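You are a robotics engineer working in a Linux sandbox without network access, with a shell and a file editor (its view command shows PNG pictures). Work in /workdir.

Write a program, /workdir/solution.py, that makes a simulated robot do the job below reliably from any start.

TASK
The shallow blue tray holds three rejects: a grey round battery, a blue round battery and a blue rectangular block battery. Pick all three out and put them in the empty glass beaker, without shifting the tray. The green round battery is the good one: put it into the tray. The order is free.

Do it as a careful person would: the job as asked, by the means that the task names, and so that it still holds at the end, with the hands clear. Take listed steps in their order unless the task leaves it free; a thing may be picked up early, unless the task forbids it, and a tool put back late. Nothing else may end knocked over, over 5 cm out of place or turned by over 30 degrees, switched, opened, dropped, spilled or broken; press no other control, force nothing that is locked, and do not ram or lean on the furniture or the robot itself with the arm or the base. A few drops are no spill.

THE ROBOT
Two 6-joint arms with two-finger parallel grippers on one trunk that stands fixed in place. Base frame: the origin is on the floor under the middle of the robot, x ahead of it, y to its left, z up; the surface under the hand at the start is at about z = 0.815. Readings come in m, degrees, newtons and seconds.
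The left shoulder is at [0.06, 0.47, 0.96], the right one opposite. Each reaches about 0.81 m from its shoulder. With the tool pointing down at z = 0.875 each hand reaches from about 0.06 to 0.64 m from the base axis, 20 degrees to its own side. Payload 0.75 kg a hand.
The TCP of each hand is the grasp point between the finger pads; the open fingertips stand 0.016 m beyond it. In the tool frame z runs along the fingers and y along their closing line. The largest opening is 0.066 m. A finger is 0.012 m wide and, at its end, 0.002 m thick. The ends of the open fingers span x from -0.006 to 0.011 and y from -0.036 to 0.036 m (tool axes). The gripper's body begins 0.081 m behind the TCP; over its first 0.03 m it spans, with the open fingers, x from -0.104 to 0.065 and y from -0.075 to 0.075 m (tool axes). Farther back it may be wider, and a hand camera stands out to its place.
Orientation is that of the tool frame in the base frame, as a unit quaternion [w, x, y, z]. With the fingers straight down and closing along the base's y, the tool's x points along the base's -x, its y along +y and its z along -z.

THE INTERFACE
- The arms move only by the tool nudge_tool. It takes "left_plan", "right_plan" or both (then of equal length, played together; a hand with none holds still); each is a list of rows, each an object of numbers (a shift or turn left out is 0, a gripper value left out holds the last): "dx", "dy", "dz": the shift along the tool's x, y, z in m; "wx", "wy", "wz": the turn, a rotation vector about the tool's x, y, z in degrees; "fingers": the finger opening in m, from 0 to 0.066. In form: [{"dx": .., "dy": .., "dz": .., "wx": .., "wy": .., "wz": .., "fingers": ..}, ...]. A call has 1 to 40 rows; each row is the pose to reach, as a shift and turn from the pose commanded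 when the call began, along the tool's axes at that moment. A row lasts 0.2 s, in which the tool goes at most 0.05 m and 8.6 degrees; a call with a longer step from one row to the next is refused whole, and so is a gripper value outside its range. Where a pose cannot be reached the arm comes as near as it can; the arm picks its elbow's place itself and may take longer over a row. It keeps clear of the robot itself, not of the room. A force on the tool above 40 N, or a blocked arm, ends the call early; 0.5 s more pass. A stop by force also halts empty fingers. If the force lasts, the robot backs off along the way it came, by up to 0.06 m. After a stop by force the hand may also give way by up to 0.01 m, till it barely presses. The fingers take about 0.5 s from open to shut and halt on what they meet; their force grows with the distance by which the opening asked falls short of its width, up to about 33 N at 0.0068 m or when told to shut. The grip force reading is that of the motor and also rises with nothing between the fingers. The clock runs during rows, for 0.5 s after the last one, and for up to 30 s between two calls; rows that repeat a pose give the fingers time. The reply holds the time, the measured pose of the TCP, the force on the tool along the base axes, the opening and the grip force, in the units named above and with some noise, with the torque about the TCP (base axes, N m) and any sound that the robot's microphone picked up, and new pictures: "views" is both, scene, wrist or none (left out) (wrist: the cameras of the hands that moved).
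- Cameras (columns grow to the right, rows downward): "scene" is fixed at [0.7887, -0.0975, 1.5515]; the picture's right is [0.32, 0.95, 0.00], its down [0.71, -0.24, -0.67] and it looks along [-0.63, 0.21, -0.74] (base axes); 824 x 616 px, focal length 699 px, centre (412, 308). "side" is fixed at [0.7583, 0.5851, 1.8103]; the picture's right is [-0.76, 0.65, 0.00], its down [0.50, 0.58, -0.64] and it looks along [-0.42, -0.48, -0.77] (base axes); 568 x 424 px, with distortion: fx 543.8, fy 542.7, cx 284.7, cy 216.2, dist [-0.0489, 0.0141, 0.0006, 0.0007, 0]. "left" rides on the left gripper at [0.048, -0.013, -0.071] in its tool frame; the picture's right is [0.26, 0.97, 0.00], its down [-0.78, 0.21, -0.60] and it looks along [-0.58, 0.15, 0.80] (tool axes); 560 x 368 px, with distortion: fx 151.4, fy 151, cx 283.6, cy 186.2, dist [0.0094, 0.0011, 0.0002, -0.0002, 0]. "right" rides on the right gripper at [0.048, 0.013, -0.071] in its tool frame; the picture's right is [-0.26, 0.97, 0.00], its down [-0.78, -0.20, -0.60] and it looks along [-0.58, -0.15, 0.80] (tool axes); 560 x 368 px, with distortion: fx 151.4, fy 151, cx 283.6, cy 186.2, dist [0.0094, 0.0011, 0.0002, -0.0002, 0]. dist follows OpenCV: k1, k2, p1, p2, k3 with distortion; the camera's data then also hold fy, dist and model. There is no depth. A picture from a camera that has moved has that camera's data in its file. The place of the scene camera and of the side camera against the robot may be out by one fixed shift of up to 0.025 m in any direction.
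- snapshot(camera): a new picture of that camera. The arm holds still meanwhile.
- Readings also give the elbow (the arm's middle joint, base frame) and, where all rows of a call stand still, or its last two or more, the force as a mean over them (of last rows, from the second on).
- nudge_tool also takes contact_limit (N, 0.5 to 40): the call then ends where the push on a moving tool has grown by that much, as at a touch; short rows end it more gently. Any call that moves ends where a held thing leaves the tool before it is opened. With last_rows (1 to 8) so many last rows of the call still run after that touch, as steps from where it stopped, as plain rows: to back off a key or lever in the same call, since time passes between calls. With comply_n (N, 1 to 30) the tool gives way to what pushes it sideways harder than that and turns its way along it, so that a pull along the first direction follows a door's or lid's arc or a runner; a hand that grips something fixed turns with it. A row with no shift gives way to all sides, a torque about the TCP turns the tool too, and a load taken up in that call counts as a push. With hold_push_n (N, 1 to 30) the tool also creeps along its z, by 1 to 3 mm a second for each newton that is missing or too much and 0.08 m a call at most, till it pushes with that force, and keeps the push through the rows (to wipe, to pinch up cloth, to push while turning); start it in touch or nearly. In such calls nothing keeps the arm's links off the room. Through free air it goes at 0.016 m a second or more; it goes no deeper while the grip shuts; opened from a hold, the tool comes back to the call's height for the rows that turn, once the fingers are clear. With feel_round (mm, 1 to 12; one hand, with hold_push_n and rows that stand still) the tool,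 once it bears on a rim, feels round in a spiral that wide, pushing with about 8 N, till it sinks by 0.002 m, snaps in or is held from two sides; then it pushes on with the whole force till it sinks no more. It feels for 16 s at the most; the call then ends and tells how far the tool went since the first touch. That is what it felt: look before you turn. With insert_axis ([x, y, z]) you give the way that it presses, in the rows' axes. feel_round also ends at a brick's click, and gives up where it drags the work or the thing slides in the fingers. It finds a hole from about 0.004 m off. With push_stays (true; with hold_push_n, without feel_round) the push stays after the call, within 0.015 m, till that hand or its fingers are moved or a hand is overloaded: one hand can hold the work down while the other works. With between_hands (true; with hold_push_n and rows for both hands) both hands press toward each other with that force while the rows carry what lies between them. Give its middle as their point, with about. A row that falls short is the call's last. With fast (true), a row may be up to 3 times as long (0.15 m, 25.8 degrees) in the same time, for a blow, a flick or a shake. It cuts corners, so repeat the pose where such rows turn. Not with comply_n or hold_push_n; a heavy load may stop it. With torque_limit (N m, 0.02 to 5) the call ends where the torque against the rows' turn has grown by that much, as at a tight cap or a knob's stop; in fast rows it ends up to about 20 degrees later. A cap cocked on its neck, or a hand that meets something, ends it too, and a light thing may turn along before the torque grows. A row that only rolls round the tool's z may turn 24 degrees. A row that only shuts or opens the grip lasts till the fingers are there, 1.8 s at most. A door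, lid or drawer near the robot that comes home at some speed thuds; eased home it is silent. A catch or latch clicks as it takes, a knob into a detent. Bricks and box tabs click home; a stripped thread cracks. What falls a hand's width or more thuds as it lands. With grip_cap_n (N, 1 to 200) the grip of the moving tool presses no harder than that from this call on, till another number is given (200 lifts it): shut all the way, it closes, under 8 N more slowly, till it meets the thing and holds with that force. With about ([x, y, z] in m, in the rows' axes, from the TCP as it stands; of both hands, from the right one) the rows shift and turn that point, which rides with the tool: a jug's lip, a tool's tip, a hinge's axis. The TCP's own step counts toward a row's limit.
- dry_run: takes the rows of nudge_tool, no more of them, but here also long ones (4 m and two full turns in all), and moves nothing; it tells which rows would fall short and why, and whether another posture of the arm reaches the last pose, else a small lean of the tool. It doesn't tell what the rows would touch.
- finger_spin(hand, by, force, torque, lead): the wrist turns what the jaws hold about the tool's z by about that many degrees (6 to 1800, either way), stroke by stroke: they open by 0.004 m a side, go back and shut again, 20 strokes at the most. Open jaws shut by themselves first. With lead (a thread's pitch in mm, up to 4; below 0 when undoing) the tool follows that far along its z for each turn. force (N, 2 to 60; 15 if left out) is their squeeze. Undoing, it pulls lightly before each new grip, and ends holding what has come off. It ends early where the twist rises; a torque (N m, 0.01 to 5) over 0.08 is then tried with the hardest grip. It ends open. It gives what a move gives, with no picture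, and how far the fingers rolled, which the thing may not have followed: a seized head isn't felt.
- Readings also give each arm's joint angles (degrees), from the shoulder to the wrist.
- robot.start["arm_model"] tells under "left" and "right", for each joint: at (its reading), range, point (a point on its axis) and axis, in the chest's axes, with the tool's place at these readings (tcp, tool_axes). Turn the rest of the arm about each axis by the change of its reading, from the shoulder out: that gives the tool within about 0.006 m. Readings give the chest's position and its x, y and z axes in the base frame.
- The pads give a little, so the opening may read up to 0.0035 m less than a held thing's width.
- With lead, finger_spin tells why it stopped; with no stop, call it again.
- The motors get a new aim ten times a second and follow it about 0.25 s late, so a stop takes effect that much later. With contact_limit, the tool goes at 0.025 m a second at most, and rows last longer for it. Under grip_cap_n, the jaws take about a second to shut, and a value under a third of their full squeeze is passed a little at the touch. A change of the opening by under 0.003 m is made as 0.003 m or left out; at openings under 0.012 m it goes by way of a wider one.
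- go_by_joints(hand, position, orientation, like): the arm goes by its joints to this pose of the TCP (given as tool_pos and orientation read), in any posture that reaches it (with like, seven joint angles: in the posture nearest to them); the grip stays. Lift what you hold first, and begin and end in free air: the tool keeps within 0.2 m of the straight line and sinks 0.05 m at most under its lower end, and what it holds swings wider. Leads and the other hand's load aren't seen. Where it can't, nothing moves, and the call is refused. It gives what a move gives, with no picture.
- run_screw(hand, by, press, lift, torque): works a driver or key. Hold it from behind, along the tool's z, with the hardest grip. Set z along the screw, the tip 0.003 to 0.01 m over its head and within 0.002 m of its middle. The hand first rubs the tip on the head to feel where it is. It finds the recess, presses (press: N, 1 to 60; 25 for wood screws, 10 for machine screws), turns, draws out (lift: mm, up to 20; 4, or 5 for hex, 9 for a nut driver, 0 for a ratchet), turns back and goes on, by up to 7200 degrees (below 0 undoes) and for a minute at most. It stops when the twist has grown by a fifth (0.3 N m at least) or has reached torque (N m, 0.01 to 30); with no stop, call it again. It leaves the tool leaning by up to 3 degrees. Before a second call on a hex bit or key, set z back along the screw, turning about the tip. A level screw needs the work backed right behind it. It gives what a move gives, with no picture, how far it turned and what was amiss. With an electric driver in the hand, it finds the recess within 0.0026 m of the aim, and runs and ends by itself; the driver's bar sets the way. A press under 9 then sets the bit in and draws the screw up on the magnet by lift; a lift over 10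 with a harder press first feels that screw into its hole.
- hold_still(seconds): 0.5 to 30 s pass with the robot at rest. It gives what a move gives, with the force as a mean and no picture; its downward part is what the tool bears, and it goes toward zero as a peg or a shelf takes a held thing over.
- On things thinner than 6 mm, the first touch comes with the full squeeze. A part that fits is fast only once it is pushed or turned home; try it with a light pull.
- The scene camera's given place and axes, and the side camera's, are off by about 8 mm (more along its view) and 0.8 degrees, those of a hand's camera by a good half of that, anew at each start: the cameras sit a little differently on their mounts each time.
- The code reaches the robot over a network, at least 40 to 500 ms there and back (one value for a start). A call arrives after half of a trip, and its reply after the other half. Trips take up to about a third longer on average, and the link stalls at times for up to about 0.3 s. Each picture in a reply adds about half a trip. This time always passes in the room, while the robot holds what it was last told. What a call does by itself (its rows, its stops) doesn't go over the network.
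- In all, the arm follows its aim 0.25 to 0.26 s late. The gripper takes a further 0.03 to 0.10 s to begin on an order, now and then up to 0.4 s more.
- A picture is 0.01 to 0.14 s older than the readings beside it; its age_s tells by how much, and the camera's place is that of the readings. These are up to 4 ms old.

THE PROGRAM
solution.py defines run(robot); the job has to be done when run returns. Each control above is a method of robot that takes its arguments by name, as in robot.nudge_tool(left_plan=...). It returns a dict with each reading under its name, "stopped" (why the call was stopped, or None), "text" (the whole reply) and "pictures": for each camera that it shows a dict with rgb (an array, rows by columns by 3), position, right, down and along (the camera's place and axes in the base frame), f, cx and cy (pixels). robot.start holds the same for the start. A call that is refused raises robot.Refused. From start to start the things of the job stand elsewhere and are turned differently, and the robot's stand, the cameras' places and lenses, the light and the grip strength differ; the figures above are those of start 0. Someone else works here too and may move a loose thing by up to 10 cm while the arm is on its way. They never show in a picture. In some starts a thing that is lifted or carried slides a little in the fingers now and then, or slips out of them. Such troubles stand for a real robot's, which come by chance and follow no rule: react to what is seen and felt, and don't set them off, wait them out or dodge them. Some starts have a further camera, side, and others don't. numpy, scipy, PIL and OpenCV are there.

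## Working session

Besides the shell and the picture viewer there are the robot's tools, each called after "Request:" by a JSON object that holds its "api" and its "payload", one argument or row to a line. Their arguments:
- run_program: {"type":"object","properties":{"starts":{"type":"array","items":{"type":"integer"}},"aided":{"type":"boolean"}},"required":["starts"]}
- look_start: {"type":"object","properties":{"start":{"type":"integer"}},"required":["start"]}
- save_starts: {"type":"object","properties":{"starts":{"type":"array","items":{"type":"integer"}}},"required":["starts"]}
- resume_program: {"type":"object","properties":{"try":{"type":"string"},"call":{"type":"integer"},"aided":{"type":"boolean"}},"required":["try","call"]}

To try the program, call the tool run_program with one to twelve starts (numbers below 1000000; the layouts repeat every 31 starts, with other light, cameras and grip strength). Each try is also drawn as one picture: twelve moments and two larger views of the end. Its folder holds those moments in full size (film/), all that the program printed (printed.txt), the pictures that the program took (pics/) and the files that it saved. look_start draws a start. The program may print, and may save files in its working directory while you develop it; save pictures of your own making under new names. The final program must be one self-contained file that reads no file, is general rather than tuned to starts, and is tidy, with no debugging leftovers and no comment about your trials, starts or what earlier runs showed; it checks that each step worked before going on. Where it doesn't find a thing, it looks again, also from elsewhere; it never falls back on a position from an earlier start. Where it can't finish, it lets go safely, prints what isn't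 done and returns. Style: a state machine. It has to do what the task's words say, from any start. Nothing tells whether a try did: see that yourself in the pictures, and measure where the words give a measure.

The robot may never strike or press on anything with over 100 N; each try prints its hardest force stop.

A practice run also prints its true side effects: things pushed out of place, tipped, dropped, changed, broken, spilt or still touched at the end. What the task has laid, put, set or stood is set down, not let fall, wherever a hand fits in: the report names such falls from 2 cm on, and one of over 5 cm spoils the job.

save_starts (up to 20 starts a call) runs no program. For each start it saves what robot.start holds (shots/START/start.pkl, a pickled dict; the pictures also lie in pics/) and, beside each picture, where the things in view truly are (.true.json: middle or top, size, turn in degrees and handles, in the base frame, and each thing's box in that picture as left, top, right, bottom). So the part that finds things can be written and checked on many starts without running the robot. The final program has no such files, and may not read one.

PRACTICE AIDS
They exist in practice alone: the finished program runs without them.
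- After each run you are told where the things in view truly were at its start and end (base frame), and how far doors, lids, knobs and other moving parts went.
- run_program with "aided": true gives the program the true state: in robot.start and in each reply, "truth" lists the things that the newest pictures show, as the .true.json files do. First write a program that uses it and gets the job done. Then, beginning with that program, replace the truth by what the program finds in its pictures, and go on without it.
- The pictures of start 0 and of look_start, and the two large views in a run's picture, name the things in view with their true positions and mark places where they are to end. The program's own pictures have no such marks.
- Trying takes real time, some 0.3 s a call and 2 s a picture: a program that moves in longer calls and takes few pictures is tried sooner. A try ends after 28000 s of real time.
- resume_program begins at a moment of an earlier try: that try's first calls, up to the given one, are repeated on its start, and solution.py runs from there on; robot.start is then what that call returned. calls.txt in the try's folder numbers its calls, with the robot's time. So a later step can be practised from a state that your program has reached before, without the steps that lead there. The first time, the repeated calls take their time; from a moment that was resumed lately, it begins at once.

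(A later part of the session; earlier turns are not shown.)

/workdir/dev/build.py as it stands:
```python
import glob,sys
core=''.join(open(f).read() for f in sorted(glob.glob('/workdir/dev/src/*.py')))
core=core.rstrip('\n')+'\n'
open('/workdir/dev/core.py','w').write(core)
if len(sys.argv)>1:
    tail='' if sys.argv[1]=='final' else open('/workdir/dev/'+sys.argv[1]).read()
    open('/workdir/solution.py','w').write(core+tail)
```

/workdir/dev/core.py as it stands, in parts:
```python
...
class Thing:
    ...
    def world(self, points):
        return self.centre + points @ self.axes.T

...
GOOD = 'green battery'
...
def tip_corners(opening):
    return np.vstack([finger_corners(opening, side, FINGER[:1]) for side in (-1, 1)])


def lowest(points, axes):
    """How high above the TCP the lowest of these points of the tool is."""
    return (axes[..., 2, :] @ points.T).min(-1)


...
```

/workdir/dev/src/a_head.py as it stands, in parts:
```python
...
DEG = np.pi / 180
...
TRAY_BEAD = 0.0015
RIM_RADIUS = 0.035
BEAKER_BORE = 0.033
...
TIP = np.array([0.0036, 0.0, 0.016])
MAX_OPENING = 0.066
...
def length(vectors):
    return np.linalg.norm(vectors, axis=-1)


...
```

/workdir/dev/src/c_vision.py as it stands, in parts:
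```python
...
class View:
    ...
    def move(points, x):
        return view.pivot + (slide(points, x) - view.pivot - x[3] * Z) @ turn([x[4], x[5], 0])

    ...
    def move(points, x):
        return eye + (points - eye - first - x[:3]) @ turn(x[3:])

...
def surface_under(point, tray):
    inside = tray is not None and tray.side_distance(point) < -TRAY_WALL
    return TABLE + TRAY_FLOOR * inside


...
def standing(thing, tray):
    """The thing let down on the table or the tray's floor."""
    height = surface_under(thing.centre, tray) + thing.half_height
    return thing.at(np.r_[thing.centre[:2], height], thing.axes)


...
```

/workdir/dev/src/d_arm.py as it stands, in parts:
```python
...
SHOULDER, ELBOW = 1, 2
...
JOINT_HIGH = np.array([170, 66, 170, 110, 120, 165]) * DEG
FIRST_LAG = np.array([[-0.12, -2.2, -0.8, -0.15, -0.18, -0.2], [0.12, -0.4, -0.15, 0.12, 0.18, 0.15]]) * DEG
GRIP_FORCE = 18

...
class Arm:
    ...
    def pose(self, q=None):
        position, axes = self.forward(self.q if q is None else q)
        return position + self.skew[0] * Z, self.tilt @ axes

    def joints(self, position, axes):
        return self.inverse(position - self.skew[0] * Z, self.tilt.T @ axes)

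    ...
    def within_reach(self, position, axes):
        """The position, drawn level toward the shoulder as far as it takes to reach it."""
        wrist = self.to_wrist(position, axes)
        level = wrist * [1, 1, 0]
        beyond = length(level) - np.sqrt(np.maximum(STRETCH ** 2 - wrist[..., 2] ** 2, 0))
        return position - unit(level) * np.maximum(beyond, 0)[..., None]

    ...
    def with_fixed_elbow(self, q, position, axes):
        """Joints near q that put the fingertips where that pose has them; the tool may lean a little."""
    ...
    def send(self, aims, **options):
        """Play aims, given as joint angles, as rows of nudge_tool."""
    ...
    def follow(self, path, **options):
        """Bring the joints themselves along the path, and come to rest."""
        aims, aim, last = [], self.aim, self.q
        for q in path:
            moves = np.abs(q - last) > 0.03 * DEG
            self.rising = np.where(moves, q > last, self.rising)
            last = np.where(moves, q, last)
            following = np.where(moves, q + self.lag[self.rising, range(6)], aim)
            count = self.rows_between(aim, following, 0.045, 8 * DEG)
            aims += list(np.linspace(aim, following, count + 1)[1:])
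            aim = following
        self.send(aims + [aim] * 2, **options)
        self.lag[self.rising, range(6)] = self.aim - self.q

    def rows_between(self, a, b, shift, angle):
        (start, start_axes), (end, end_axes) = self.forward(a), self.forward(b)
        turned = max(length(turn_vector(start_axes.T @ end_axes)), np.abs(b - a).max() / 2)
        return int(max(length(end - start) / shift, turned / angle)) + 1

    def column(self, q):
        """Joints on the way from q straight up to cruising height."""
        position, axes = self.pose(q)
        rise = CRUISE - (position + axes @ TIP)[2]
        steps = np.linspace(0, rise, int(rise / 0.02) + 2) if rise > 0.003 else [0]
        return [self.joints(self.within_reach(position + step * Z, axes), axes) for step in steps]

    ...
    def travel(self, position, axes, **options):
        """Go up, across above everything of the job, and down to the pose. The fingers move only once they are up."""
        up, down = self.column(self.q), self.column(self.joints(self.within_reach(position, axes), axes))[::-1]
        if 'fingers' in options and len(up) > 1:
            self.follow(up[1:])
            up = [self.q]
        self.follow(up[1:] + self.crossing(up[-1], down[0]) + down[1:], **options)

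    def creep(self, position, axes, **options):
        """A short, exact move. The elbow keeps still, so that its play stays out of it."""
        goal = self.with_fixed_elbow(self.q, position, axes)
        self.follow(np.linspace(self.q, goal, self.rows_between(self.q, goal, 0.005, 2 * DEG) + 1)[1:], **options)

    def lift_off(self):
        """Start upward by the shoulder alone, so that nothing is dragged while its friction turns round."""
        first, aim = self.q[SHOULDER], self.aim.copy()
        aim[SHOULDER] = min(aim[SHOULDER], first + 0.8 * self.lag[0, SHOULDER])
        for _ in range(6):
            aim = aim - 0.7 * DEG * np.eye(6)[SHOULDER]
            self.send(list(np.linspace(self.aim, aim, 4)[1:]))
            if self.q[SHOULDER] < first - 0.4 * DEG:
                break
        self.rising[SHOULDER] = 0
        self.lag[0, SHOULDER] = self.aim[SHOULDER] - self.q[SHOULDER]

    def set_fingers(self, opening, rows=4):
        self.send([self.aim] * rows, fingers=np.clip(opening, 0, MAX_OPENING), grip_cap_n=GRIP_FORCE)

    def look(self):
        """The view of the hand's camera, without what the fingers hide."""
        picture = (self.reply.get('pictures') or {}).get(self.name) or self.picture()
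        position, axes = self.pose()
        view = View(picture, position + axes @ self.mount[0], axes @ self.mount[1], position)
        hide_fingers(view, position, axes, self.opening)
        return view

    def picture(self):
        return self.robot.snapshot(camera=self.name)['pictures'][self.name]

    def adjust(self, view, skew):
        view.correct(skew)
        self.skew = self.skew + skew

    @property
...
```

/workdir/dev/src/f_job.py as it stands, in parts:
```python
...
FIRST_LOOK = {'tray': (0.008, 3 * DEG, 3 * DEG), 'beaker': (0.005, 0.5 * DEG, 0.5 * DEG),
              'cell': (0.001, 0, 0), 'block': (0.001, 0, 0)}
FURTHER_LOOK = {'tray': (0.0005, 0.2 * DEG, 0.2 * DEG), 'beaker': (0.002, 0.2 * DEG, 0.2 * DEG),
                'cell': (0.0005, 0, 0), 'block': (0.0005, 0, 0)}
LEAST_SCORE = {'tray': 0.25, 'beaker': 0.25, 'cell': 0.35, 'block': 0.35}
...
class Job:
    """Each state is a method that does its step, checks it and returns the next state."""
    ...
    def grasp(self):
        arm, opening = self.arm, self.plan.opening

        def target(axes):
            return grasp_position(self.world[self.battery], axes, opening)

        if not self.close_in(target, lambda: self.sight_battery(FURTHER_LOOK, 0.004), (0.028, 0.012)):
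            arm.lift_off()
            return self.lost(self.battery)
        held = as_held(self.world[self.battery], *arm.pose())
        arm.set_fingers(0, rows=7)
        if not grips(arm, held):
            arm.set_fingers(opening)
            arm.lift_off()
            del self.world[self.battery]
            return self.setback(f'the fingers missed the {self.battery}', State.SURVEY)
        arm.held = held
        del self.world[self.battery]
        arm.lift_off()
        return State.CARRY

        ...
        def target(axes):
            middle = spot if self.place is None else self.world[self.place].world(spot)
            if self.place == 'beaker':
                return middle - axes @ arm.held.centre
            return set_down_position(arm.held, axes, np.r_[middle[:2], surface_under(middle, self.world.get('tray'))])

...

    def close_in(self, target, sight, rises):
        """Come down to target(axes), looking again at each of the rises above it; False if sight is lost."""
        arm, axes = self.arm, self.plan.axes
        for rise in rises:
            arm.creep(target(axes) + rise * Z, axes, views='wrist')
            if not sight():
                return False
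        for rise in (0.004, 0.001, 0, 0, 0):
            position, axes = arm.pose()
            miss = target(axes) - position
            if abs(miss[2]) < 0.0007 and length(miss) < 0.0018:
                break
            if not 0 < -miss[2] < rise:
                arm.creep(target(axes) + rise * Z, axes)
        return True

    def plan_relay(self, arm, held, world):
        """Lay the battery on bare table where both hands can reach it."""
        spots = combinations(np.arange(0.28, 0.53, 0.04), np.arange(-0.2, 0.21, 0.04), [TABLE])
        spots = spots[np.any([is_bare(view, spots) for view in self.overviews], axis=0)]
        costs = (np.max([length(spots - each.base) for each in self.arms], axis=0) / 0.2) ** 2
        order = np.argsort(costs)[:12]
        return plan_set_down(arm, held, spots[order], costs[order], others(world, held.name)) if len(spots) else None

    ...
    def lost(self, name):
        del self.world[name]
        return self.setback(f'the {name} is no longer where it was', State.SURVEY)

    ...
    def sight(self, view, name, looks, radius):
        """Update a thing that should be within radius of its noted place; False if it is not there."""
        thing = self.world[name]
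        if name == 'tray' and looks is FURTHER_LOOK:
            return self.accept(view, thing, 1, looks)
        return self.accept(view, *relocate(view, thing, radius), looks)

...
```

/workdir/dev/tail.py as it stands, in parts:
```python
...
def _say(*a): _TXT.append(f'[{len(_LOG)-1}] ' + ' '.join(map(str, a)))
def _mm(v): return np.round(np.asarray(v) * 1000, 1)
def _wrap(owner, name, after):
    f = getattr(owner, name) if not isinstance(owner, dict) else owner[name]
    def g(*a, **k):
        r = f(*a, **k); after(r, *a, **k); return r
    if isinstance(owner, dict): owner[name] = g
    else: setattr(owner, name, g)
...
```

```bash
cd /workdir/dev; cat > ed.py <<'E'
def sub(path, old, new, count=1):
    p='/workdir/dev/'+path; s=open(p).read()
    assert s.count(old)>=1, ('missing', old[:60])
    assert count!=1 or s.count(old)==1, ('ambiguous', old[:60])
    open(p,'w').write(s.replace(old,new))
def between(path, a, b, new):
    p='/workdir/dev/'+path; s=open(p).read()
    i=s.index(a); j=s.index(b,i) if b else len(s)
    open(p,'w').write(s[:i]+new+s[j:])
E
python - <<'E'
from ed import *
sub('src/a_head.py','RIM_RADIUS = 0.035','RIM_RADIUS = 0.034')
sub('src/d_arm.py','''        up, down = self.column(self.q), self.column(self.joints(self.within_reach(position, axes), axes))[::-1]
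''','''        up, down = self.column(self.q), self.column(self.joints(self.within_reach(position, axes), axes))[::-1]
        self.lag = USUAL_LAG.copy()
''')
sub('src/d_arm.py','FIRST_LAG','USUAL_LAG',2)
sub('src/d_arm.py','''        self.lag[self.rising, range(6)] = self.aim - self.q

''','''        self.lag[self.rising, range(6)] = self.aim - self.q
        self.lag = np.clip(self.lag, USUAL_LAG - LAG_RANGE, USUAL_LAG + LAG_RANGE)

''')
sub('src/d_arm.py','GRIP_FORCE = 18','LAG_RANGE = np.array([0.6, 1.5, 1.2, 0.6, 0.9, 0.8]) * DEG\nGRIP_FORCE = 18')
between('src/d_arm.py','    def creep(self','    def set_fingers','''    def creep(self, position, axes, **options):
        """A short, exact move. The elbow keeps still, so that its play stays out of it."""
        goal = self.with_fixed_elbow(self.q, position, axes)
        self.follow(np.linspace(self.q, goal, self.rows_between(self.q, goal, 0.005, 2 * DEG) + 1)[1:], **options)

    @property
    def tip_height(self):
        position, axes = self.pose()
        return (position + axes @ TIP)[2]

    def is_stopped(self):
        """Whether the hand, on its way down, stands on something: a further push gets it no lower."""
        height, aim = self.tip_height, self.aim
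        for push in (0.3, 0.6):
            self.send([aim + push * DEG * np.eye(6)[SHOULDER]] * 2)
            if self.tip_height < height - 0.0007:
                self.lag[1, SHOULDER] = self.aim[SHOULDER] - self.q[SHOULDER]
                return False
        self.lag = USUAL_LAG.copy()
        self.send([self.q + self.lag[self.rising, range(6)]] * 2)
        return True

    def lift_off(self):
        """Start upward by the shoulder alone, so that nothing is dragged while its friction turns round."""
        height, aim = self.tip_height, self.aim.copy()
        aim[SHOULDER] = min(aim[SHOULDER], self.q[SHOULDER] + 0.8 * self.lag[0, SHOULDER])
        for _ in range(6):
            aim = aim - 0.7 * DEG * np.eye(6)[SHOULDER]
            self.send(list(np.linspace(self.aim, aim, 4)[1:]))
            if self.tip_height > height + 0.003:
                break
        self.rising[SHOULDER] = 0
        self.lag[0, SHOULDER] = self.aim[SHOULDER] - self.q[SHOULDER]

''')
sub('src/d_arm.py','''    def set_fingers(self, opening, rows=4):
        self.send([self.aim] * rows, fingers=np.clip(opening, 0, MAX_OPENING), grip_cap_n=GRIP_FORCE)''',
'''    def set_fingers(self, opening, rows=4, **options):
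        self.send([self.aim] * rows, fingers=np.clip(opening, 0, MAX_OPENING), grip_cap_n=GRIP_FORCE, **options)''')
sub('src/c_vision.py','''    height = surface_under(thing.centre, tray) + thing.half_height''','''    height = surface_under(thing.centre, None if thing.shape == 'tray' else tray) + thing.half_height''')
sub('src/f_job.py',"""'cell': (0.001, 0, 0), 'block': (0.001, 0, 0)}""","""'cell': (0.005, 0, 0), 'block': (0.005, 0, 0)}""")
sub('src/f_job.py',"""'cell': (0.0005, 0, 0), 'block': (0.0005, 0, 0)}""","""'cell': (0.002, 0, 0), 'block': (0.002, 0, 0)}""")
between('src/f_job.py','    def close_in(self','    def plan_relay','''    def close_in(self, target, sight, rises):
        """Come down to target(axes), looking again at each of the rises above it; False if sight is lost."""
        arm, axes = self.arm, self.plan.axes
        for rise in rises:
            arm.creep(target(axes) + rise * Z, axes, views='wrist')
            if not sight():
                return False
        for rise in (0.004, 0.001, 0, 0, 0):
            position, axes = arm.pose()
            miss = target(axes) - position
            if abs(miss[2]) < 0.0007 and length(miss) < 0.0018:
                break
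            if not 0 < -miss[2] < rise:
                height = arm.tip_height
                arm.creep(target(axes) + rise * Z, axes)
                if miss[2] + rise < -0.0015 and height - arm.tip_height < 0.0005 and arm.is_stopped():
                    arm.skew[0] += miss[2]
                    break
        return True

''')
sub('src/f_job.py',"arm.set_fingers(0, rows=7)","arm.set_fingers(0, rows=7, views='wrist')")
s=open('tail.py').read()
open('probe_touch.py','w').write(s+'''
_close = Job.close_in
def _probe(j, target, sight, rises):
    ok = _close(j, target, sight, rises)
    a = j.arm
    if ok and a.held is None and j.battery != 'block battery':
        def gap():
            p, ax = a.pose(); return p[2] + lowest(tip_corners(a.opening), ax) - j.world[j.battery].bottom
        g0 = gap()
        if not a.rising[1]:
            p, ax = a.pose(); a.creep(p - 0.001 * Z, ax)
        for k in range(8):
            if a.is_stopped(): break
        _say('TOUCH', j.battery, a.name, 'gap before', _mm(g0), 'at touch', _mm(gap()), 'steps', k)
        if j.battery != GOOD:
            _close(j, target, sight, ())
    return ok
Job.close_in = _probe
_wrap(Arm, 'is_stopped', lambda r, a: _say('  stopped?', r, round(a.tip_height * 1000, 1), a.reply[a.name + '_wrist_force'], np.round((a.aim - a.q) / DEG, 2)))
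''')
E
python build.py probe_touch.py
```

```text
(no output)
```

Request:
{"api": "run_program", "payload": {
  "starts": [0,10,23,25],
  "aided": true
}}

```text
start 0: the program ran to its end; ended at 251 s after 106 calls; force stops 0; side effects: none; picture: runs/010_start0/film.png
truly, at the start (base frame, m): block battery middle [0.499, 0.137, 0.843], turned 0.0 degrees; lab beaker middle [0.385, 0.142, 0.862], turned 156.0 degrees; rechargeable battery middle [0.49, 0.066, 0.826], turned 0.0 degrees; rechargeable battery middle [0.49, 0.098, 0.826], turned 0.0 degrees; rechargeable battery middle [0.297, -0.14, 0.822], turned -19.0 degrees; battery tray top [0.49, 0.1, 0.818], turned -90.0 degrees; battery tray middle [0.49, 0.1, 0.824], turned -90.0 degrees; tester spring contact middle [0.571, 0.207, 0.841], slid to -0.0 (shut 0.0, open 0.004); cross screwdriver middle [0.55, -0.13, 0.83], turned -84.0 degrees; battery tester middle [0.62, 0.2, 0.829], turned -98.0 degrees; test key middle [0.642, 0.197, 0.844], slid to -0.0 (shut 0.0, open 0.002)
truly, at the end (base frame, m): block battery middle [0.497, 0.144, 0.843], turned 1.0 degrees; lab beaker middle [0.396, 0.137, 0.862], turned 163.0 degrees; rechargeable battery middle [0.398, 0.134, 0.835], turned -15.0 degrees; rechargeable battery middle [0.388, 0.143, 0.826], turned 69.0 degrees; rechargeable battery middle [0.506, 0.069, 0.826], turned -131.0 degrees; battery tray top [0.49, 0.102, 0.818], turned -90.0 degrees; spray bottle trigger middle [0.64, -0.423, 1.04], turned to -0.0 degrees (shut 0.0, open 20.0); music kit middle [0.359, -0.684, 0.827], turned -90.0 degrees; kitchen scale tare button middle [0.564, 0.515, 0.834], slid to -0.0 (shut 0.0, open 0.002); spray bottle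 middle [0.627, -0.389, 0.95], turned 110.0 degrees; plywood offcut middle [0.57, 0.46, 0.818], turned -40.0 degrees; tester spring contact middle [0.571, 0.207, 0.841], slid to -0.0 (shut 0.0, open 0.004)
truly, parts that move: tester spring contact slides from 0 (shut) to 4 (open) mm: -0 at the start, -0 to -0 on the way, -0 at the end; test key slides from 0 (shut) to 2 (open) mm: -0 at the start, -0 to -0 on the way, -0 at the end; kitchen scale tare button slides from 0 (shut) to 2 (open) mm: -0 at the start, -0 to -0 on the way, -0 at the end; spray bottle trigger turns from 0 (shut) to 20 (open) degrees: -0 at the start, -0 to -0 on the way, -0 at the end; right spring contact slides from 0 (shut) to 4 (open) mm: -0 at the start, -0 to -0 on the way, -0 at the end; left spring contact slides from 0 (shut) to 4 (open) mm: -0 at the start, -0 to -0 on the way, -0 at the end
Not done: the block battery is not in its place (no hand can get at it).
t 250 calls 107

start 10: the program ran to its end; ended at 260 s after 113 calls; force stops 0; side effects: none; picture: runs/010_start10/film.png
truly, at the start (base frame, m): block battery middle [0.499, -0.013, 0.843], turned 0.0 degrees; lab beaker middle [0.365, -0.009, 0.862], turned 97.0 degrees; rechargeable battery middle [0.49, -0.084, 0.826], turned 0.0 degrees; rechargeable battery middle [0.49, -0.052, 0.826], turned 0.0 degrees; rechargeable battery middle [0.332, -0.089, 0.822], turned 60.0 degrees; battery tray top [0.49, -0.05, 0.818], turned -90.0 degrees; battery tray middle [0.49, -0.05, 0.824], turned -90.0 degrees; tester spring contact middle [0.571, 0.057, 0.841], slid to -0.0 (shut 0.0, open 0.004); cross screwdriver middle [0.55, -0.28, 0.83], turned -84.0 degrees; battery tester middle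 [0.62, 0.05, 0.829], turned -98.0 degrees; test key middle [0.642, 0.047, 0.844], slid to -0.0 (shut 0.0, open 0.002)
truly, at the end (base frame, m): block battery middle [0.364, -0.01, 0.828], turned -12.0 degrees; lab beaker middle [0.365, -0.009, 0.862], turned 97.0 degrees; rechargeable battery middle [0.367, -0.017, 0.852], turned 22.0 degrees; rechargeable battery middle [0.369, -0.004, 0.843], turned -28.0 degrees; rechargeable battery middle [0.491, -0.054, 0.826], turned 14.0 degrees; battery tray top [0.487, -0.053, 0.818], turned -90.0 degrees; kitchen scale tare button middle [0.564, 0.365, 0.834], slid to -0.0 (shut 0.0, open 0.002); spray bottle trigger middle [0.64, -0.573, 1.04], turned to -0.0 degrees (shut 0.0, open 20.0); spray bottle middle [0.627, -0.539, 0.95], turned 110.0 degrees; cross screwdriver middle [0.55, -0.28, 0.83], turned -84.0 degrees; plywood offcut middle [0.57, 0.31, 0.818], turned -40.0 degrees
truly, parts that move: tester spring contact slides from 0 (shut) to 4 (open) mm: -0 at the start, -0 to -0 on the way, -0 at the end; test key slides from 0 (shut) to 2 (open) mm: -0 at the start, -0 to -0 on the way, -0 at the end; kitchen scale tare button slides from 0 (shut) to 2 (open) mm: -0 at the start, -0 to -0 on the way, -0 at the end; spray bottle trigger turns from 0 (shut) to 20 (open) degrees: -0 at the start, -0 to -0 on the way, -0 at the end; right spring contact slides from 0 (shut) to 4 (open) mm: -0 at the start, -0 to -0 on the way, -0 at the end; left spring contact slides from 0 (shut) to 4 (open) mm: -0 at the start, -0 to -0 on the way, -0 at the end
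Setback: the block battery needs another grasp
Done: the three rejects are in the beaker and the green battery is in the tray.
t 260 calls 114

start 23: the program ran to its end; ended at 253 s after 113 calls; force stops 0; side effects: none; picture: runs/010_start23/film.png
truly, at the start (base frame, m): block battery middle [0.499, 0.087, 0.843], turned 0.0 degrees; lab beaker middle [0.32, 0.042, 0.862], turned 154.0 degrees; rechargeable battery middle [0.49, 0.016, 0.826], turned 0.0 degrees; rechargeable battery middle [0.49, 0.048, 0.826], turned 0.0 degrees; rechargeable battery middle [0.384, -0.136, 0.822], turned 174.0 degrees; battery tray top [0.49, 0.05, 0.818], turned -90.0 degrees; battery tray middle [0.49, 0.05, 0.824], turned -90.0 degrees; bead cup middle [0.61, 0.82, 0.858], turned -90.0 degrees; cross screwdriver middle [0.55, -0.18, 0.83], turned -84.0 degrees; index card middle [0.37, 1.02, 0.816], turned -90.0 degrees; kitchen scale tare button middle [0.564, 0.465, 0.834], slid to -0.0 (shut 0.0, open 0.002)
truly, at the end (base frame, m): block battery middle [0.305, 0.058, 0.843], turned -110.0 degrees; lab beaker middle [0.318, 0.046, 0.862], turned 153.0 degrees; rechargeable battery middle [0.322, 0.034, 0.837], turned 25.0 degrees; rechargeable battery middle [0.484, 0.03, 0.826], turned -135.0 degrees; battery tray top [0.488, 0.052, 0.818], turned -90.0 degrees; spray bottle trigger middle [0.64, -0.473, 1.04], turned to -0.0 degrees (shut 0.0, open 20.0); kitchen scale tare button middle [0.564, 0.465, 0.834], slid to -0.0 (shut 0.0, open 0.002); spray bottle middle [0.627, -0.439, 0.95], turned 110.0 degrees; plywood offcut middle [0.57, 0.41, 0.818], turned -40.0 degrees; music kit middle [0.359, -0.734, 0.827], turned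 -90.0 degrees
truly, parts that move: kitchen scale tare button slides from 0 (shut) to 2 (open) mm: -0 at the start, -0 to -0 on the way, -0 at the end; spray bottle trigger turns from 0 (shut) to 20 (open) degrees: -0 at the start, -0 to -0 on the way, -0 at the end; tester spring contact slides from 0 (shut) to 4 (open) mm: -0 at the start, -0 to -0 on the way, -0 at the end; test key slides from 0 (shut) to 2 (open) mm: -0 at the start, -0 to -0 on the way, -0 at the end; right spring contact slides from 0 (shut) to 4 (open) mm: -0 at the start, -0 to -0 on the way, -0 at the end; left spring contact slides from 0 (shut) to 4 (open) mm: -0 at the start, -0 to -0 on the way, -0 at the end; charger switch turns from -12 (shut) to 12 (open) degrees: -12 at the start, -12 to -12 on the way, -12 at the end
Done: the three rejects are in the beaker and the green battery is in the tray.
t 253 calls 114

start 25: the program ran to its end; ended at 294 s after 128 calls; force stops 0; side effects: none; picture: runs/010_start25/film.png
truly, at the start (base frame, m): block battery middle [0.549, 0.137, 0.843], turned 0.0 degrees; lab beaker middle [0.342, 0.03, 0.862], turned -116.0 degrees; rechargeable battery middle [0.54, 0.066, 0.826], turned 0.0 degrees; rechargeable battery middle [0.54, 0.098, 0.826], turned 0.0 degrees; rechargeable battery middle [0.542, -0.037, 0.822], turned -77.0 degrees; battery tray top [0.54, 0.1, 0.818], turned -90.0 degrees; battery tray middle [0.54, 0.1, 0.824], turned -90.0 degrees; cross screwdriver middle [0.6, -0.13, 0.83], turned -84.0 degrees; tester spring contact middle [0.621, 0.207, 0.841], slid to -0.0 (shut 0.0, open 0.004)
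truly, at the end (base frame, m): lab beaker middle [0.342, 0.035, 0.862], turned -117.0 degrees; rechargeable battery middle [0.332, 0.042, 0.851], turned -136.0 degrees; rechargeable battery middle [0.341, 0.026, 0.843], turned -3.0 degrees; rechargeable battery middle [0.539, 0.102, 0.826], turned -29.0 degrees; battery tray top [0.538, 0.104, 0.818], turned -90.0 degrees; music kit middle [0.409, -0.684, 0.827], turned -90.0 degrees; spray bottle trigger middle [0.69, -0.423, 1.04], turned to -0.0 degrees (shut 0.0, open 20.0); kitchen scale tare button middle [0.614, 0.515, 0.834], slid to -0.0 (shut 0.0, open 0.002); plywood offcut middle [0.62, 0.46, 0.818], turned -40.0 degrees; spray bottle middle [0.677, -0.389, 0.95], turned 110.0 degrees
truly, parts that move: tester spring contact slides from 0 (shut) to 4 (open) mm: -0 at the start, -0 to -0 on the way, -0 at the end; kitchen scale tare button slides from 0 (shut) to 2 (open) mm: -0 at the start, -0 to -0 on the way, -0 at the end; spray bottle trigger turns from 0 (shut) to 20 (open) degrees: -0 at the start, -0 to -0 on the way, -0 at the end; test key slides from 0 (shut) to 2 (open) mm: -0 at the start, -0 to -0 on the way, -0 at the end; right spring contact slides from 0 (shut) to 4 (open) mm: -0 at the start, -0 to -0 on the way, -0 at the end; left spring contact slides from 0 (shut) to 4 (open) mm: -0 at the start, -0 to -0 on the way, -0 at the end
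Setback: the green battery is no longer where it was
Setback: the green battery needs another grasp
Done: the three rejects are in the beaker and the green battery is in the tray.
t 294 calls 129
```

```bash
cd /workdir/runs; for r in 010_start0 010_start10 010_start23 010_start25; do echo "#### $r"; grep -E "TOUCH|== (CHOOSE|GRASP|CARRY|RELEASE)|PRINT|mount|held" $r/trace.txt | cut -c1-170 | sed "s/ w 0\.[0-9]*//; s/ battery//; s/'battery', //; s/'lab bea', //"; done
```

```text
#### 010_start0
[3]   mount left [-0.5  0.9 -1.9] 1.0
[7]   mount right [-1.4 -3.4  6.5] 0.98
[12] == CHOOSE -> APPROACH left blue t 30 cost 2.8 lean 0 roll 0 
[25] TOUCH blue left gap before 3.2 at touch 0.5 steps 1
[30] == GRASP -> CARRY left blue t 68  [([0.49, 0.1, 0.824]), ([0.385, 0.142, 0.862])]
[31]   held ([5.7, 0.0, 10.9], 'was', [4.0, 0.0, 11.1], 'turn', 5.0)
[31] == CARRY -> RELEASE left blue t 74 cost 1.6 lean 0 roll 0 
[32]   held ([5.8, 0.0, 10.9], 'was', [5.7, 0.0, 10.9], 'turn', 0.6)
[39] == RELEASE -> VERIFY left blue t 88  [([0.49, 0.1, 0.824]), ([0.385, 0.142, 0.862])]
[41] == CHOOSE -> APPROACH left grey t 96 cost 2.9 lean 12 roll 0 
[53] TOUCH grey left gap before 1.8 at touch 0.2 steps 0
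[59] == GRASP -> CARRY left grey t 130  [([0.49, 0.101, 0.824]), ([0.385, 0.142, 0.862])]
[60]   held ([7.0, 0.0, 11.7], 'was', [3.1, -0.0, 12.0], 'turn', -3.3)
[60] == CARRY -> RELEASE left grey t 134 cost 1.2 lean 0 roll 0 
[61]   held ([18.4, 0.0, 7.6], 'was', [7.0, 0.0, 11.7], 'turn', 9.9)
[67] == RELEASE -> VERIFY left grey t 147  [([0.49, 0.101, 0.824]), ([0.396, 0.137, 0.862])]
[69] == CHOOSE -> CHOOSE left grey t 152  
[69] == CHOOSE -> SURVEY left grey t 152  
[74] == CHOOSE -> APPROACH left green t 170 cost 4.9 lean 30 roll 5 
[87] TOUCH green left gap before 0.1 at touch 0.1 steps 0
[90] == GRASP -> CARRY left green t 205  [([0.49, 0.101, 0.824]), ([0.396, 0.137, 0.862])]
[92]   held ([1.7, 0.0, 11.3], 'was', [3.1, -0.0, 11.3], 'turn', -0.5)
[92] == CARRY -> RELEASE left green t 219 cost 1.8 lean 31 roll -8 
[93]   held ([1.4, 0.0, 12.3], 'was', [1.7, 0.0, 11.3], 'turn', 0.1)
[103] == RELEASE -> VERIFY left green t 238  [([0.49, 0.102, 0.824]), ([0.396, 0.137, 0.862])]
[105] == CHOOSE -> FINISH left green t 244 cost 1.8 lean 31 roll -8 
[106] PRINT Not done: the block is not in its place (no hand can get at it).
#### 010_start10
[3]   mount left [ 6.5 -4.5 -2.3] 1.0
[7]   mount right [-3.  -2.3  2.4] 1.0
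[13] == CHOOSE -> APPROACH left block t 31 cost 4.0 lean 30 roll 0 
[14] PRINT Setback: the block needs another grasp
[15] == CHOOSE -> APPROACH right block t 45 cost 3.5 lean 24 roll 0 
[27] == GRASP -> CARRY right block t 74  [([0.49, -0.05, 0.824]), ([0.365, -0.009, 0.862])]
[28]   held ([7.0, 0.0, 24.2], 'was', [8.1, -0.0, 20.0], 'turn', -1.6)
[28] == CARRY -> RELEASE right block t 78 cost 1.1 lean 10 roll 0 
[29]   held ([6.2, 0.0, 25.9], 'was', [7.0, 0.0, 24.2], 'turn', 2.4)
[34] == RELEASE -> VERIFY right block t 88  [([0.49, -0.05, 0.824]), ([0.365, -0.009, 0.862])]
[36] == CHOOSE -> APPROACH right blue t 97 cost 2.7 lean 8 roll 5 
[47] TOUCH blue right gap before 1.3 at touch 1.3 steps 0
[52] == GRASP -> CARRY right blue t 124  [([0.489, -0.051, 0.824]), ([0.365, -0.009, 0.862])]
[53]   held ([3.6, 0.0, 12.4], 'was', [2.1, 0.0, 12.2], 'turn', 8.3)
[53] == CARRY -> RELEASE right blue t 130 cost 1.2 lean 0 roll 0 
[54]   held ([3.4, 0.0, 12.8], 'was', [3.6, 0.0, 12.4], 'turn', -1.0)
[61] == RELEASE -> VERIFY right blue t 143  [([0.489, -0.051, 0.824]), ([0.365, -0.009, 0.862])]
[63] == CHOOSE -> APPROACH right grey t 152 cost 2.4 lean 6 roll 0 
[72] TOUCH grey right gap before 1.8 at touch 1.4 steps 0
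[76] == GRASP -> CARRY right grey t 176  [([0.487, -0.053, 0.824]), ([0.365, -0.009, 0.862])]
[77]   held ([8.2, 0.0, 11.6], 'was', [4.5, -0.0, 11.6], 'turn', -0.8)
[77] == CARRY -> RELEASE right grey t 181 cost 1.3 lean 10 roll 0 
[78]   held ([8.7, 0.0, 12.2], 'was', [8.2, 0.0, 11.6], 'turn', -7.9)
[83] == RELEASE -> VERIFY right grey t 191  [([0.487, -0.053, 0.824]), ([0.365, -0.009, 0.862])]
[85] == CHOOSE -> SURVEY right grey t 199 cost 1.3 lean 10 roll 0 
[89] == CHOOSE -> APPROACH right green t 209 cost 1.0 lean 12 roll 0 
[100] TOUCH green right gap before -0.0 at touch -0.0 steps 0
[103] == GRASP -> CARRY right green t 231  [([0.487, -0.053, 0.824]), ([0.365, -0.009, 0.862])]
[104]   held ([11.4, 0.0, 7.4], 'was', [4.8, 0.0, 9.6], 'turn', 9.3)
[104] == CARRY -> RELEASE right green t 237 cost 0.2 lean 10 roll 0 
[105]   held ([11.4, 0.0, 7.4], 'was', [11.4, 0.0, 7.4], 'turn', 0.1)
[110] == RELEASE -> VERIFY right green t 248  [([0.487, -0.053, 0.824]), ([0.365, -0.009, 0.862])]
[112] == CHOOSE -> FINISH right green t 255 cost 0.2 lean 10 roll 0 
[113] PRINT Done: the three rejects are in the beaker and the green is in the tray.
#### 010_start23
[3]   mount left [4.  5.3 2.6] 0.98
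[7]   mount right [1.3 2.6 0.2] 0.97
[12] == CHOOSE -> APPROACH left block t 26 cost 2.1 lean 12 roll 0 
[23] == GRASP -> CARRY left block t 50  [([0.49, 0.05, 0.824]), ([0.32, 0.042, 0.862])]
[24]   held ([3.6, 0.0, 21.4], 'was', [4.9, -0.0, 19.4], 'turn', -5.3)
[24] == CARRY -> RELEASE left block t 54 cost 0.8 lean 0 roll 0 
[25]   held ([2.7, 0.0, 23.4], 'was', [3.6, 0.0, 21.4], 'turn', 1.6)
[31] == RELEASE -> VERIFY left block t 68  [([0.49, 0.05, 0.824]), ([0.318, 0.046, 0.862])]
[33] == CHOOSE -> APPROACH left blue t 74 cost 2.6 lean 18 roll 0 
[43] TOUCH blue left gap before 2.5 at touch 0.6 steps 1
[49] == GRASP -> CARRY left blue t 103  [([0.488, 0.052, 0.824]), ([0.318, 0.046, 0.862])]
[50]   held ([9.0, 0.0, 11.0], 'was', [3.8, -0.0, 12.6], 'turn', 6.2)
[50] == CARRY -> RELEASE left blue t 109 cost 1.3 lean 0 roll 0 
[51]   held ([8.8, 0.0, 11.1], 'was', [9.0, 0.0, 11.0], 'turn', -0.4)
[58] == RELEASE -> VERIFY left blue t 123  [([0.488, 0.052, 0.824]), ([0.318, 0.046, 0.862])]
[60] == CHOOSE -> APPROACH left grey t 129 cost 3.2 lean 24 roll -5 
[70] TOUCH grey left gap before 2.8 at touch 0.2 steps 0
[74] == GRASP -> CARRY left grey t 155  [([0.488, 0.052, 0.824]), ([0.318, 0.046, 0.862])]
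[75]   held ([7.8, 0.0, 11.4], 'was', [2.5, -0.0, 13.3], 'turn', -2.7)
[75] == CARRY -> RELEASE left grey t 160 cost 1.2 lean 0 roll 0 
[76]   held ([8.6, 0.0, 10.9], 'was', [7.8, 0.0, 11.4], 'turn', -2.0)
[82] == RELEASE -> VERIFY left grey t 172  [([0.488, 0.052, 0.824]), ([0.318, 0.046, 0.862])]
[84] == CHOOSE -> SURVEY left grey t 178 cost 1.2 lean 0 roll 0 
[88] == CHOOSE -> APPROACH right green t 188 cost 2.5 lean 30 roll 0 
[99] TOUCH green right gap before -0.3 at touch -0.1 steps 0
[102] == GRASP -> CARRY right green t 216  [([0.488, 0.052, 0.824]), ([0.318, 0.046, 0.862])]
[103]   held ([13.0, 0.0, 5.5], 'was', [2.9, -0.0, 11.2], 'turn', 6.1)
[103] == CARRY -> RELEASE right green t 222 cost 0.3 lean 30 roll 0 
[104]   held ([12.1, 0.0, 5.8], 'was', [13.0, 0.0, 5.5], 'turn', -1.7)
[110] == RELEASE -> VERIFY right green t 235  [([0.488, 0.052, 0.824]), ([0.318, 0.046, 0.862])]
[112] == CHOOSE -> FINISH left green t 247 cost 0.3 lean 30 roll 0 
[113] PRINT Done: the three rejects are in the beaker and the green is in the tray.
#### 010_start25
[3]   mount left [ 1.4 -2.8 -1.5] 1.0
[7]   mount right [ 6.3  0.3 -6.8] 0.98
[13] == CHOOSE -> APPROACH left block t 28 cost 2.1 lean 12 roll 0 
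[22] == GRASP -> CARRY left block t 48  [([0.54, 0.1, 0.824]), ([0.342, 0.03, 0.862])]
[23]   held ([6.0, 0.0, 24.3], 'was', [4.5, -0.0, 20.4], 'turn', -6.7)
[23] == CARRY -> RELEASE left block t 53 cost 0.7 lean 0 roll 0 
[24]   held ([4.9, 0.0, 24.2], 'was', [6.0, 0.0, 24.3], 'turn', 2.9)
[32] == RELEASE -> VERIFY left block t 68  [([0.54, 0.1, 0.824]), ([0.341, 0.034, 0.862])]
[34] == CHOOSE -> APPROACH left blue t 75 cost 2.6 lean 18 roll 0 
[45] TOUCH blue left gap before 2.4 at touch -0.0 steps 0
[50] == GRASP -> CARRY left blue t 104  [([0.539, 0.102, 0.824]), ([0.341, 0.034, 0.862])]
[51]   held ([5.8, 0.0, 11.2], 'was', [3.1, -0.0, 12.5], 'turn', 1.8)
[51] == CARRY -> RELEASE left blue t 109 cost 1.2 lean 0 roll 0 
[52]   held ([6.2, 0.0, 10.4], 'was', [5.8, 0.0, 11.2], 'turn', 0.8)
[58] == RELEASE -> VERIFY left blue t 121  [([0.539, 0.102, 0.824]), ([0.342, 0.035, 0.862])]
[60] == CHOOSE -> APPROACH left grey t 128 cost 2.8 lean 24 roll 0 
[72] TOUCH grey left gap before 1.5 at touch -0.2 steps 1
[78] == GRASP -> CARRY left grey t 159  [([0.538, 0.104, 0.824]), ([0.342, 0.035, 0.862])]
[79]   held ([8.1, 0.0, 11.9], 'was', [3.3, -0.0, 12.8], 'turn', -9.7)
[79] == CARRY -> RELEASE left grey t 165 cost 1.2 lean 0 roll 0 
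[80]   held ([9.0, 0.0, 11.3], 'was', [8.1, 0.0, 11.9], 'turn', 1.3)
[85] == RELEASE -> VERIFY left grey t 175  [([0.538, 0.104, 0.824]), ([0.342, 0.035, 0.862])]
[87] == CHOOSE -> SURVEY left grey t 183 cost 1.2 lean 0 roll 0 
[92] == CHOOSE -> APPROACH left green t 200 cost 4.5 lean 36 roll 5 
[93] PRINT Setback: the green is no longer where it was
[98] == CHOOSE -> APPROACH left green t 225 cost 8.9 lean 24 roll -5 
[99] PRINT Setback: the green needs another grasp
[99] == CHOOSE -> APPROACH left green t 232 cost 6.6 lean 30 roll -5 
[112] TOUCH green left gap before -0.1 at touch -0.1 steps 0
[116] == GRASP -> CARRY left green t 261  [([0.538, 0.104, 0.824]), ([0.342, 0.035, 0.862])]
[117]   held ([10.2, 0.0, 7.8], 'was', [4.5, 0.0, 11.2], 'turn', 5.5)
[117] == CARRY -> RELEASE left green t 266 cost 0.0 lean 30 roll 0 
[118]   held ([11.1, 0.0, 6.5], 'was', [10.2, 0.0, 7.8], 'turn', 1.0)
[125] == RELEASE -> VERIFY left green t 280  [([0.538, 0.104, 0.824]), ([0.342, 0.035, 0.862])]
[127] == CHOOSE -> FINISH left green t 288 cost 0.0 lean 30 roll 0 
[128] PRINT Done: the three rejects are in the beaker and the green is in the tray.
```

```bash
cd /workdir/runs; sed -n '/PREPARE/,/GRASP -> CARRY/p' 010_start0/trace.txt | cut -c1-150 | grep -v accept; echo; sed -n '/^\[87\] == CHOOSE/,/^\[117\]/p' 010_start25/trace.txt | cut -c1-150; cd ../dev; python looks.py 010_start25 90 91 93 97 99 100
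```

```text
[8] == PREPARE -> SURVEY right None t 16 w 0.066  
[11]   travel left [479. 147. 990.] miss [-0.4 -0.7  4.9] lag [-0.01 -1.69 -0.11 -0.2  -0.11  0.12] [0 0 1 0 0 1]
[11]   refine tray [488.6 100.3 824. ] -2.7 moved [ 0.2 -3.2] skew [-0.9 -1.1  0.5] share 1.0
[11]   refine block battery [506.  140.3 827.5] 95.0 moved [-0.6  0. ] skew [ 0. -0. -0.] share 0.54
[11]   refine blue battery [486.4  97.2 825.5] -3.5 moved [-0.2 -1.1] skew [ 0. -0. -0.] share 0.83
[11]   refine grey battery [485.4  66.2 825.5] -2.4 moved [ 0.8 -0.1] skew [-0.  0.  0.] share 0.84
[12]   travel left [ 393.  129. 1036.] miss [ 0.6 -0.2 -0.5] lag [-0.09 -2.09 -0.39 -0.05  0.55  0.25] [0 0 1 1 1 1]
[12]   refine beaker [383.5 144.7 862.5] -0.0 moved [ 1.  -0.3] skew [4.4 0.  0. ] share 0.89
[12] == SURVEY -> CHOOSE left None t 30 w 0.066  
[12] == CHOOSE -> APPROACH left blue battery t 30 w 0.066 cost 2.8 lean 0 roll 0 
[13]   travel left [483.  97. 897.] miss [-0.1  0.   1.3] lag [ 0.1  -0.16 -0.35 -0.05 -0.06  0.06] [1 1 1 0 0 0]
[13]   refine tray [491.3 101.2 824. ] -2.5 moved [2.8 1. ] skew [-2.8 -0.  -0.5] share 1.0
[13]   refine blue battery [489.   98.6 825.5] -1.9 moved [-0.1  0.5] skew [ 0. -0.  0.] share 0.58
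[13] == APPROACH -> GRASP left blue battery t 40 w 0.027  
[14]   creep miss [-0.2  0.9 -2.5] lean 1.2 lag [ 0.07 -0.39 -0.39 -0.11 -0.08 -0.15] [1 1 1 0 0 0]
[14]   refine tray [491.2 101.1 824. ] -2.5 moved [-0.2 -0.1] skew [ 0.1 -0.  -0. ] share 1.0
[14]   refine blue battery [488.9  99.6 825.5] -2.0 moved [0.  1.1] skew [-0. -0.  0.] share 0.56
[15]   creep miss [ 0.1  0.2 -3.3] lean 2.1 lag [ 0.01 -0.91 -0.01 -0.04 -0.23 -0.19] [1 1 1 0 0 0]
[15]   refine tray [491.5 101.  824. ] -2.6 moved [ 0.3 -0.2] skew [-0.1  0.  -0. ] share 0.9
[15]   refine blue battery [489.   98.1 825.5] -2.5 moved [-0.3  0.7] skew [-0.  0.  0.] share 0.64
[16]   creep miss [-0.3  0.6  2. ] lean 0.0 lag [-0.15 -0.71 -0.03 -0.03 -0.5  -0.22] [0 1 1 0 0 0]
[17]   creep miss [ 0.2 -0.3  1.4] lean 0.2 lag [-0.12 -0.54 -0.09 -0.02 -0.43 -0.22] [0 1 1 0 0 0]
[18]   creep miss [ 0.4 -0.7  0.7] lean 0.3 lag [-0.07 -0.22 -0.58 -0.08  0.16 -0.16] [0 1 1 0 0 0]
[19]   creep miss [-0.1 -0.6 -1.2] lean 0.1 lag [-0.08 -0.23 -0.79 -0.01  0.55 -0.17] [0 1 1 0 1 0]
[20]   creep miss [-0.9  0.4  1.1] lean 0.5 lag [ 0.05 -2.36 -0.27 -0.04 -0.23  0.19] [1 0 1 0 1 1]
[21]   creep miss [ 0.2  0.9 -0.2] lean 0.2 lag [ 0.03 -0.03 -0.69 -0.21  0.43  0.2 ] [1 1 1 0 0 1]
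[22]   stopped? False 819.6 [-20.1, 18.8, 2.7] [ 0.06 -0.17 -0.14 -0.23 -0.02  0.22]
[25]   stopped? True 819.6 [-14.8, 12.7, 5.0] [ 0.06 -0.46 -0.02  0.01 -0.27  0.07]
[25] TOUCH blue battery left gap before 3.2 at touch 0.5 steps 1
[26]   creep miss [-1.5  1.6 -5.5] lean 0.2 lag [ 0.06 -2.62 -0.29 -0.    0.19  0.07] [1 0 1 0 1 1]
[27]   creep miss [-0.2  0.8 -2.2] lean 0.6 lag [ 0.05 -2.65 -0.67 -0.04  0.12  0.07] [1 0 1 0 0 1]
[28]   creep miss [-0.4  0.3 -0.6] lean 0.1 lag [-0.12 -2.8  -0.5  -0.04 -0.13 -0.31] [0 0 1 0 0 0]
[30]   lift lag [-0.03 -3.   -0.52  0.02  0.04 -0.12]
[30] == GRASP -> CARRY left blue battery t 68 w 0.0129  [('battery', [0.49, 0.1, 0.824]), ('lab bea', [0.385, 0.142, 0.862])]

[87] == CHOOSE -> SURVEY left grey battery t 183 w 0.066 cost 1.2 lean 0 roll 0 
[88]   travel left [ 280.  423. 1085.] miss [-1.6  0.3  6. ] lag [ 0.15 -1.26  0.31  0.1  -0.07  0.52] [1 0 1 1 1 1]
[91]   travel right [ 527. -121.  977.] miss [0.1 0.3 2.1] lag [ 0.09 -2.11  0.05  0.16 -0.28 -0.07] [1 0 1 1 0 0]
[91]   refine green battery [541.6 -17.2 822. ] 101.3 moved [-1.  -0.7] skew [ 2.2  0.  -0. ] share 0.81
[91]   accept green battery 0.83 True armskew [ 2.2  0.  -0. ]
[91] == SURVEY -> CHOOSE right grey battery t 194 w 0.066  
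[92]   travel right [ 280. -423. 1085.] miss [-1.9 -0.5  5.9] lag [-0.01 -1.15  0.19 -0.25 -0.01  0.02] [0 0 1 0 1 0]
[92] == CHOOSE -> APPROACH left green battery t 200 w 0.066 cost 4.5 lean 36 roll 5 
[93]   travel left [539. -13. 894.] miss [ 0.   0.2 -0.5] lag [-0.12 -0.56  0.15 -0.33 -0.51  0.32] [0 1 1 0 0 1]
[93]   accept green battery -0.2 False armskew [-0.5  0.  -1.6]
[93] PRINT Setback: the green battery is no longer where it was
[93] == APPROACH -> SURVEY left green battery t 207 w 0.0269  
[94]   travel left [ 280.  423. 1085.] miss [-1.4  0.5  6.4] lag [ 0.21 -1.24  0.37 -0.04 -0.06  0.22] [1 0 1 1 1 1]
[97]   travel right [ 464. -125.  984.] miss [0.2 0.2 2.6] lag [ 0.16 -2.18  0.3   0.02 -0.52 -0.21] [1 0 1 1 0 0]
[97]   refine green battery [443.  -57.9 822. ] 167.7 moved [-0.   0.8] skew [-0.2 -0.   0. ] share 0.96
[97]   accept green battery 0.97 True armskew [ 2.  0. -0.]
[97] == SURVEY -> CHOOSE right green battery t 220 w 0.066  
[98]   travel right [ 280. -423. 1085.] miss [-2.1 -0.1  6.1] lag [-0.19 -0.92  0.05 -0.17  0.23 -0.39] [0 0 1 0 1 0]
[98] == CHOOSE -> APPROACH left green battery t 225 w 0.0269 cost 8.9 lean 24 roll -5 
[99]   travel left [442. -56. 894.] miss [-0.8  0.7 -0.8] lag [-0.11 -0.88 -0.1   0.18 -0.03 -0.23] [0 1 0 1 0 0]
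[99]   refine green battery [447.8 -60.6 822. ] 165.7 moved [ 2.8 -0.7] skew [ 3.4 -0.  -0. ] share 0.77
[99]   accept green battery 0.78 True armskew [ 3.   0.  -1.6]
[99] PRINT Setback: the green battery needs another grasp
[99] == APPROACH -> CHOOSE left green battery t 232 w 0.0269  
[99] == CHOOSE -> APPROACH left green battery t 232 w 0.0269 cost 6.6 lean 30 roll -5 
[101]   travel left [454. -61. 894.] miss [-0.7 -0.3 -0.1] lag [-0.1  -0.49  0.09  0.19 -0.41 -0.31] [0 1 1 1 0 0]
[101]   refine green battery [458.  -61.4 822. ] -14.4 moved [ 1.5 -0.6] skew [ 0.4 -0.  -0. ] share 0.79
[101]   accept green battery 0.84 True armskew [ 3.4  0.  -1.6]
[101] == APPROACH -> GRASP left green battery t 238 w 0.0269  
[102]   creep miss [-0.1  1.7 -0.8] lean 1.7 lag [ 0.02 -0.12 -0.73  0.21 -0.1  -0.06] [1 1 1 1 0 0]
[102]   refine green battery [458.9 -62.1 822. ] -14.5 moved [ 0.9 -0.7] skew [ 0.8 -0.  -0. ] share 0.79
[102]   accept green battery 0.78 True armskew [ 4.3  0.  -1.6]
[103]   creep miss [ 0.   1.5 -3.2] lean 1.9 lag [-0.13 -0.3  -0.93  0.13 -0.1   0.1 ] [0 1 1 1 0 0]
[103]   refine green battery [462.1 -62.5 822. ] -14.9 moved [-0.7 -0.3] skew [ 2. -0. -0.] share 0.7
[103]   accept green battery 0.66 True armskew [ 6.3  0.  -1.6]
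[104]   creep miss [ 0.7 -1.9  3.8] lean 1.3 lag [ 0.03 -0.13 -0.66  0.21  0.05 -0.02] [1 1 1 1 0 0]
[105]   creep miss [ 1.2 -1.4  3.4] lean 0.1 lag [-0.06  0.19 -0.8   0.31  0.24 -0.18] [1 1 1 1 1 0]
[106]   creep miss [ 1.2 -1.4  4.4] lean 0.2 lag [-0.16  0.44 -0.6   0.28  0.34 -0.45] [0 1 1 1 1 0]
[109]   stopped? True 822.8 [5.6, -10.4, 7.4] [-0.02 -0.36 -0.3  -0.24  0.25 -0.3 ]
[112]   stopped? True 818.4 [3.5, -5.2, 6.1] [-0.06 -0.41 -0.17 -0.09  0.2  -0.18]
[112] TOUCH green battery left gap before -0.1 at touch -0.1 steps 0
[116]   lift lag [-0.11 -3.25 -0.53  0.25 -0.11 -0.21]
[116] == GRASP -> CARRY left green battery t 261 w 0.0131  [('battery', [0.538, 0.104, 0.824]), ('lab bea', [0.342, 0.035, 0.862])]
[117]   travel left [538. 110. 900.] miss [1.7 0.7 2.3] lag [-0.08 -0.34  0.16  0.36 -0.38 -0.34] [1 1 1 1 0 0]
```

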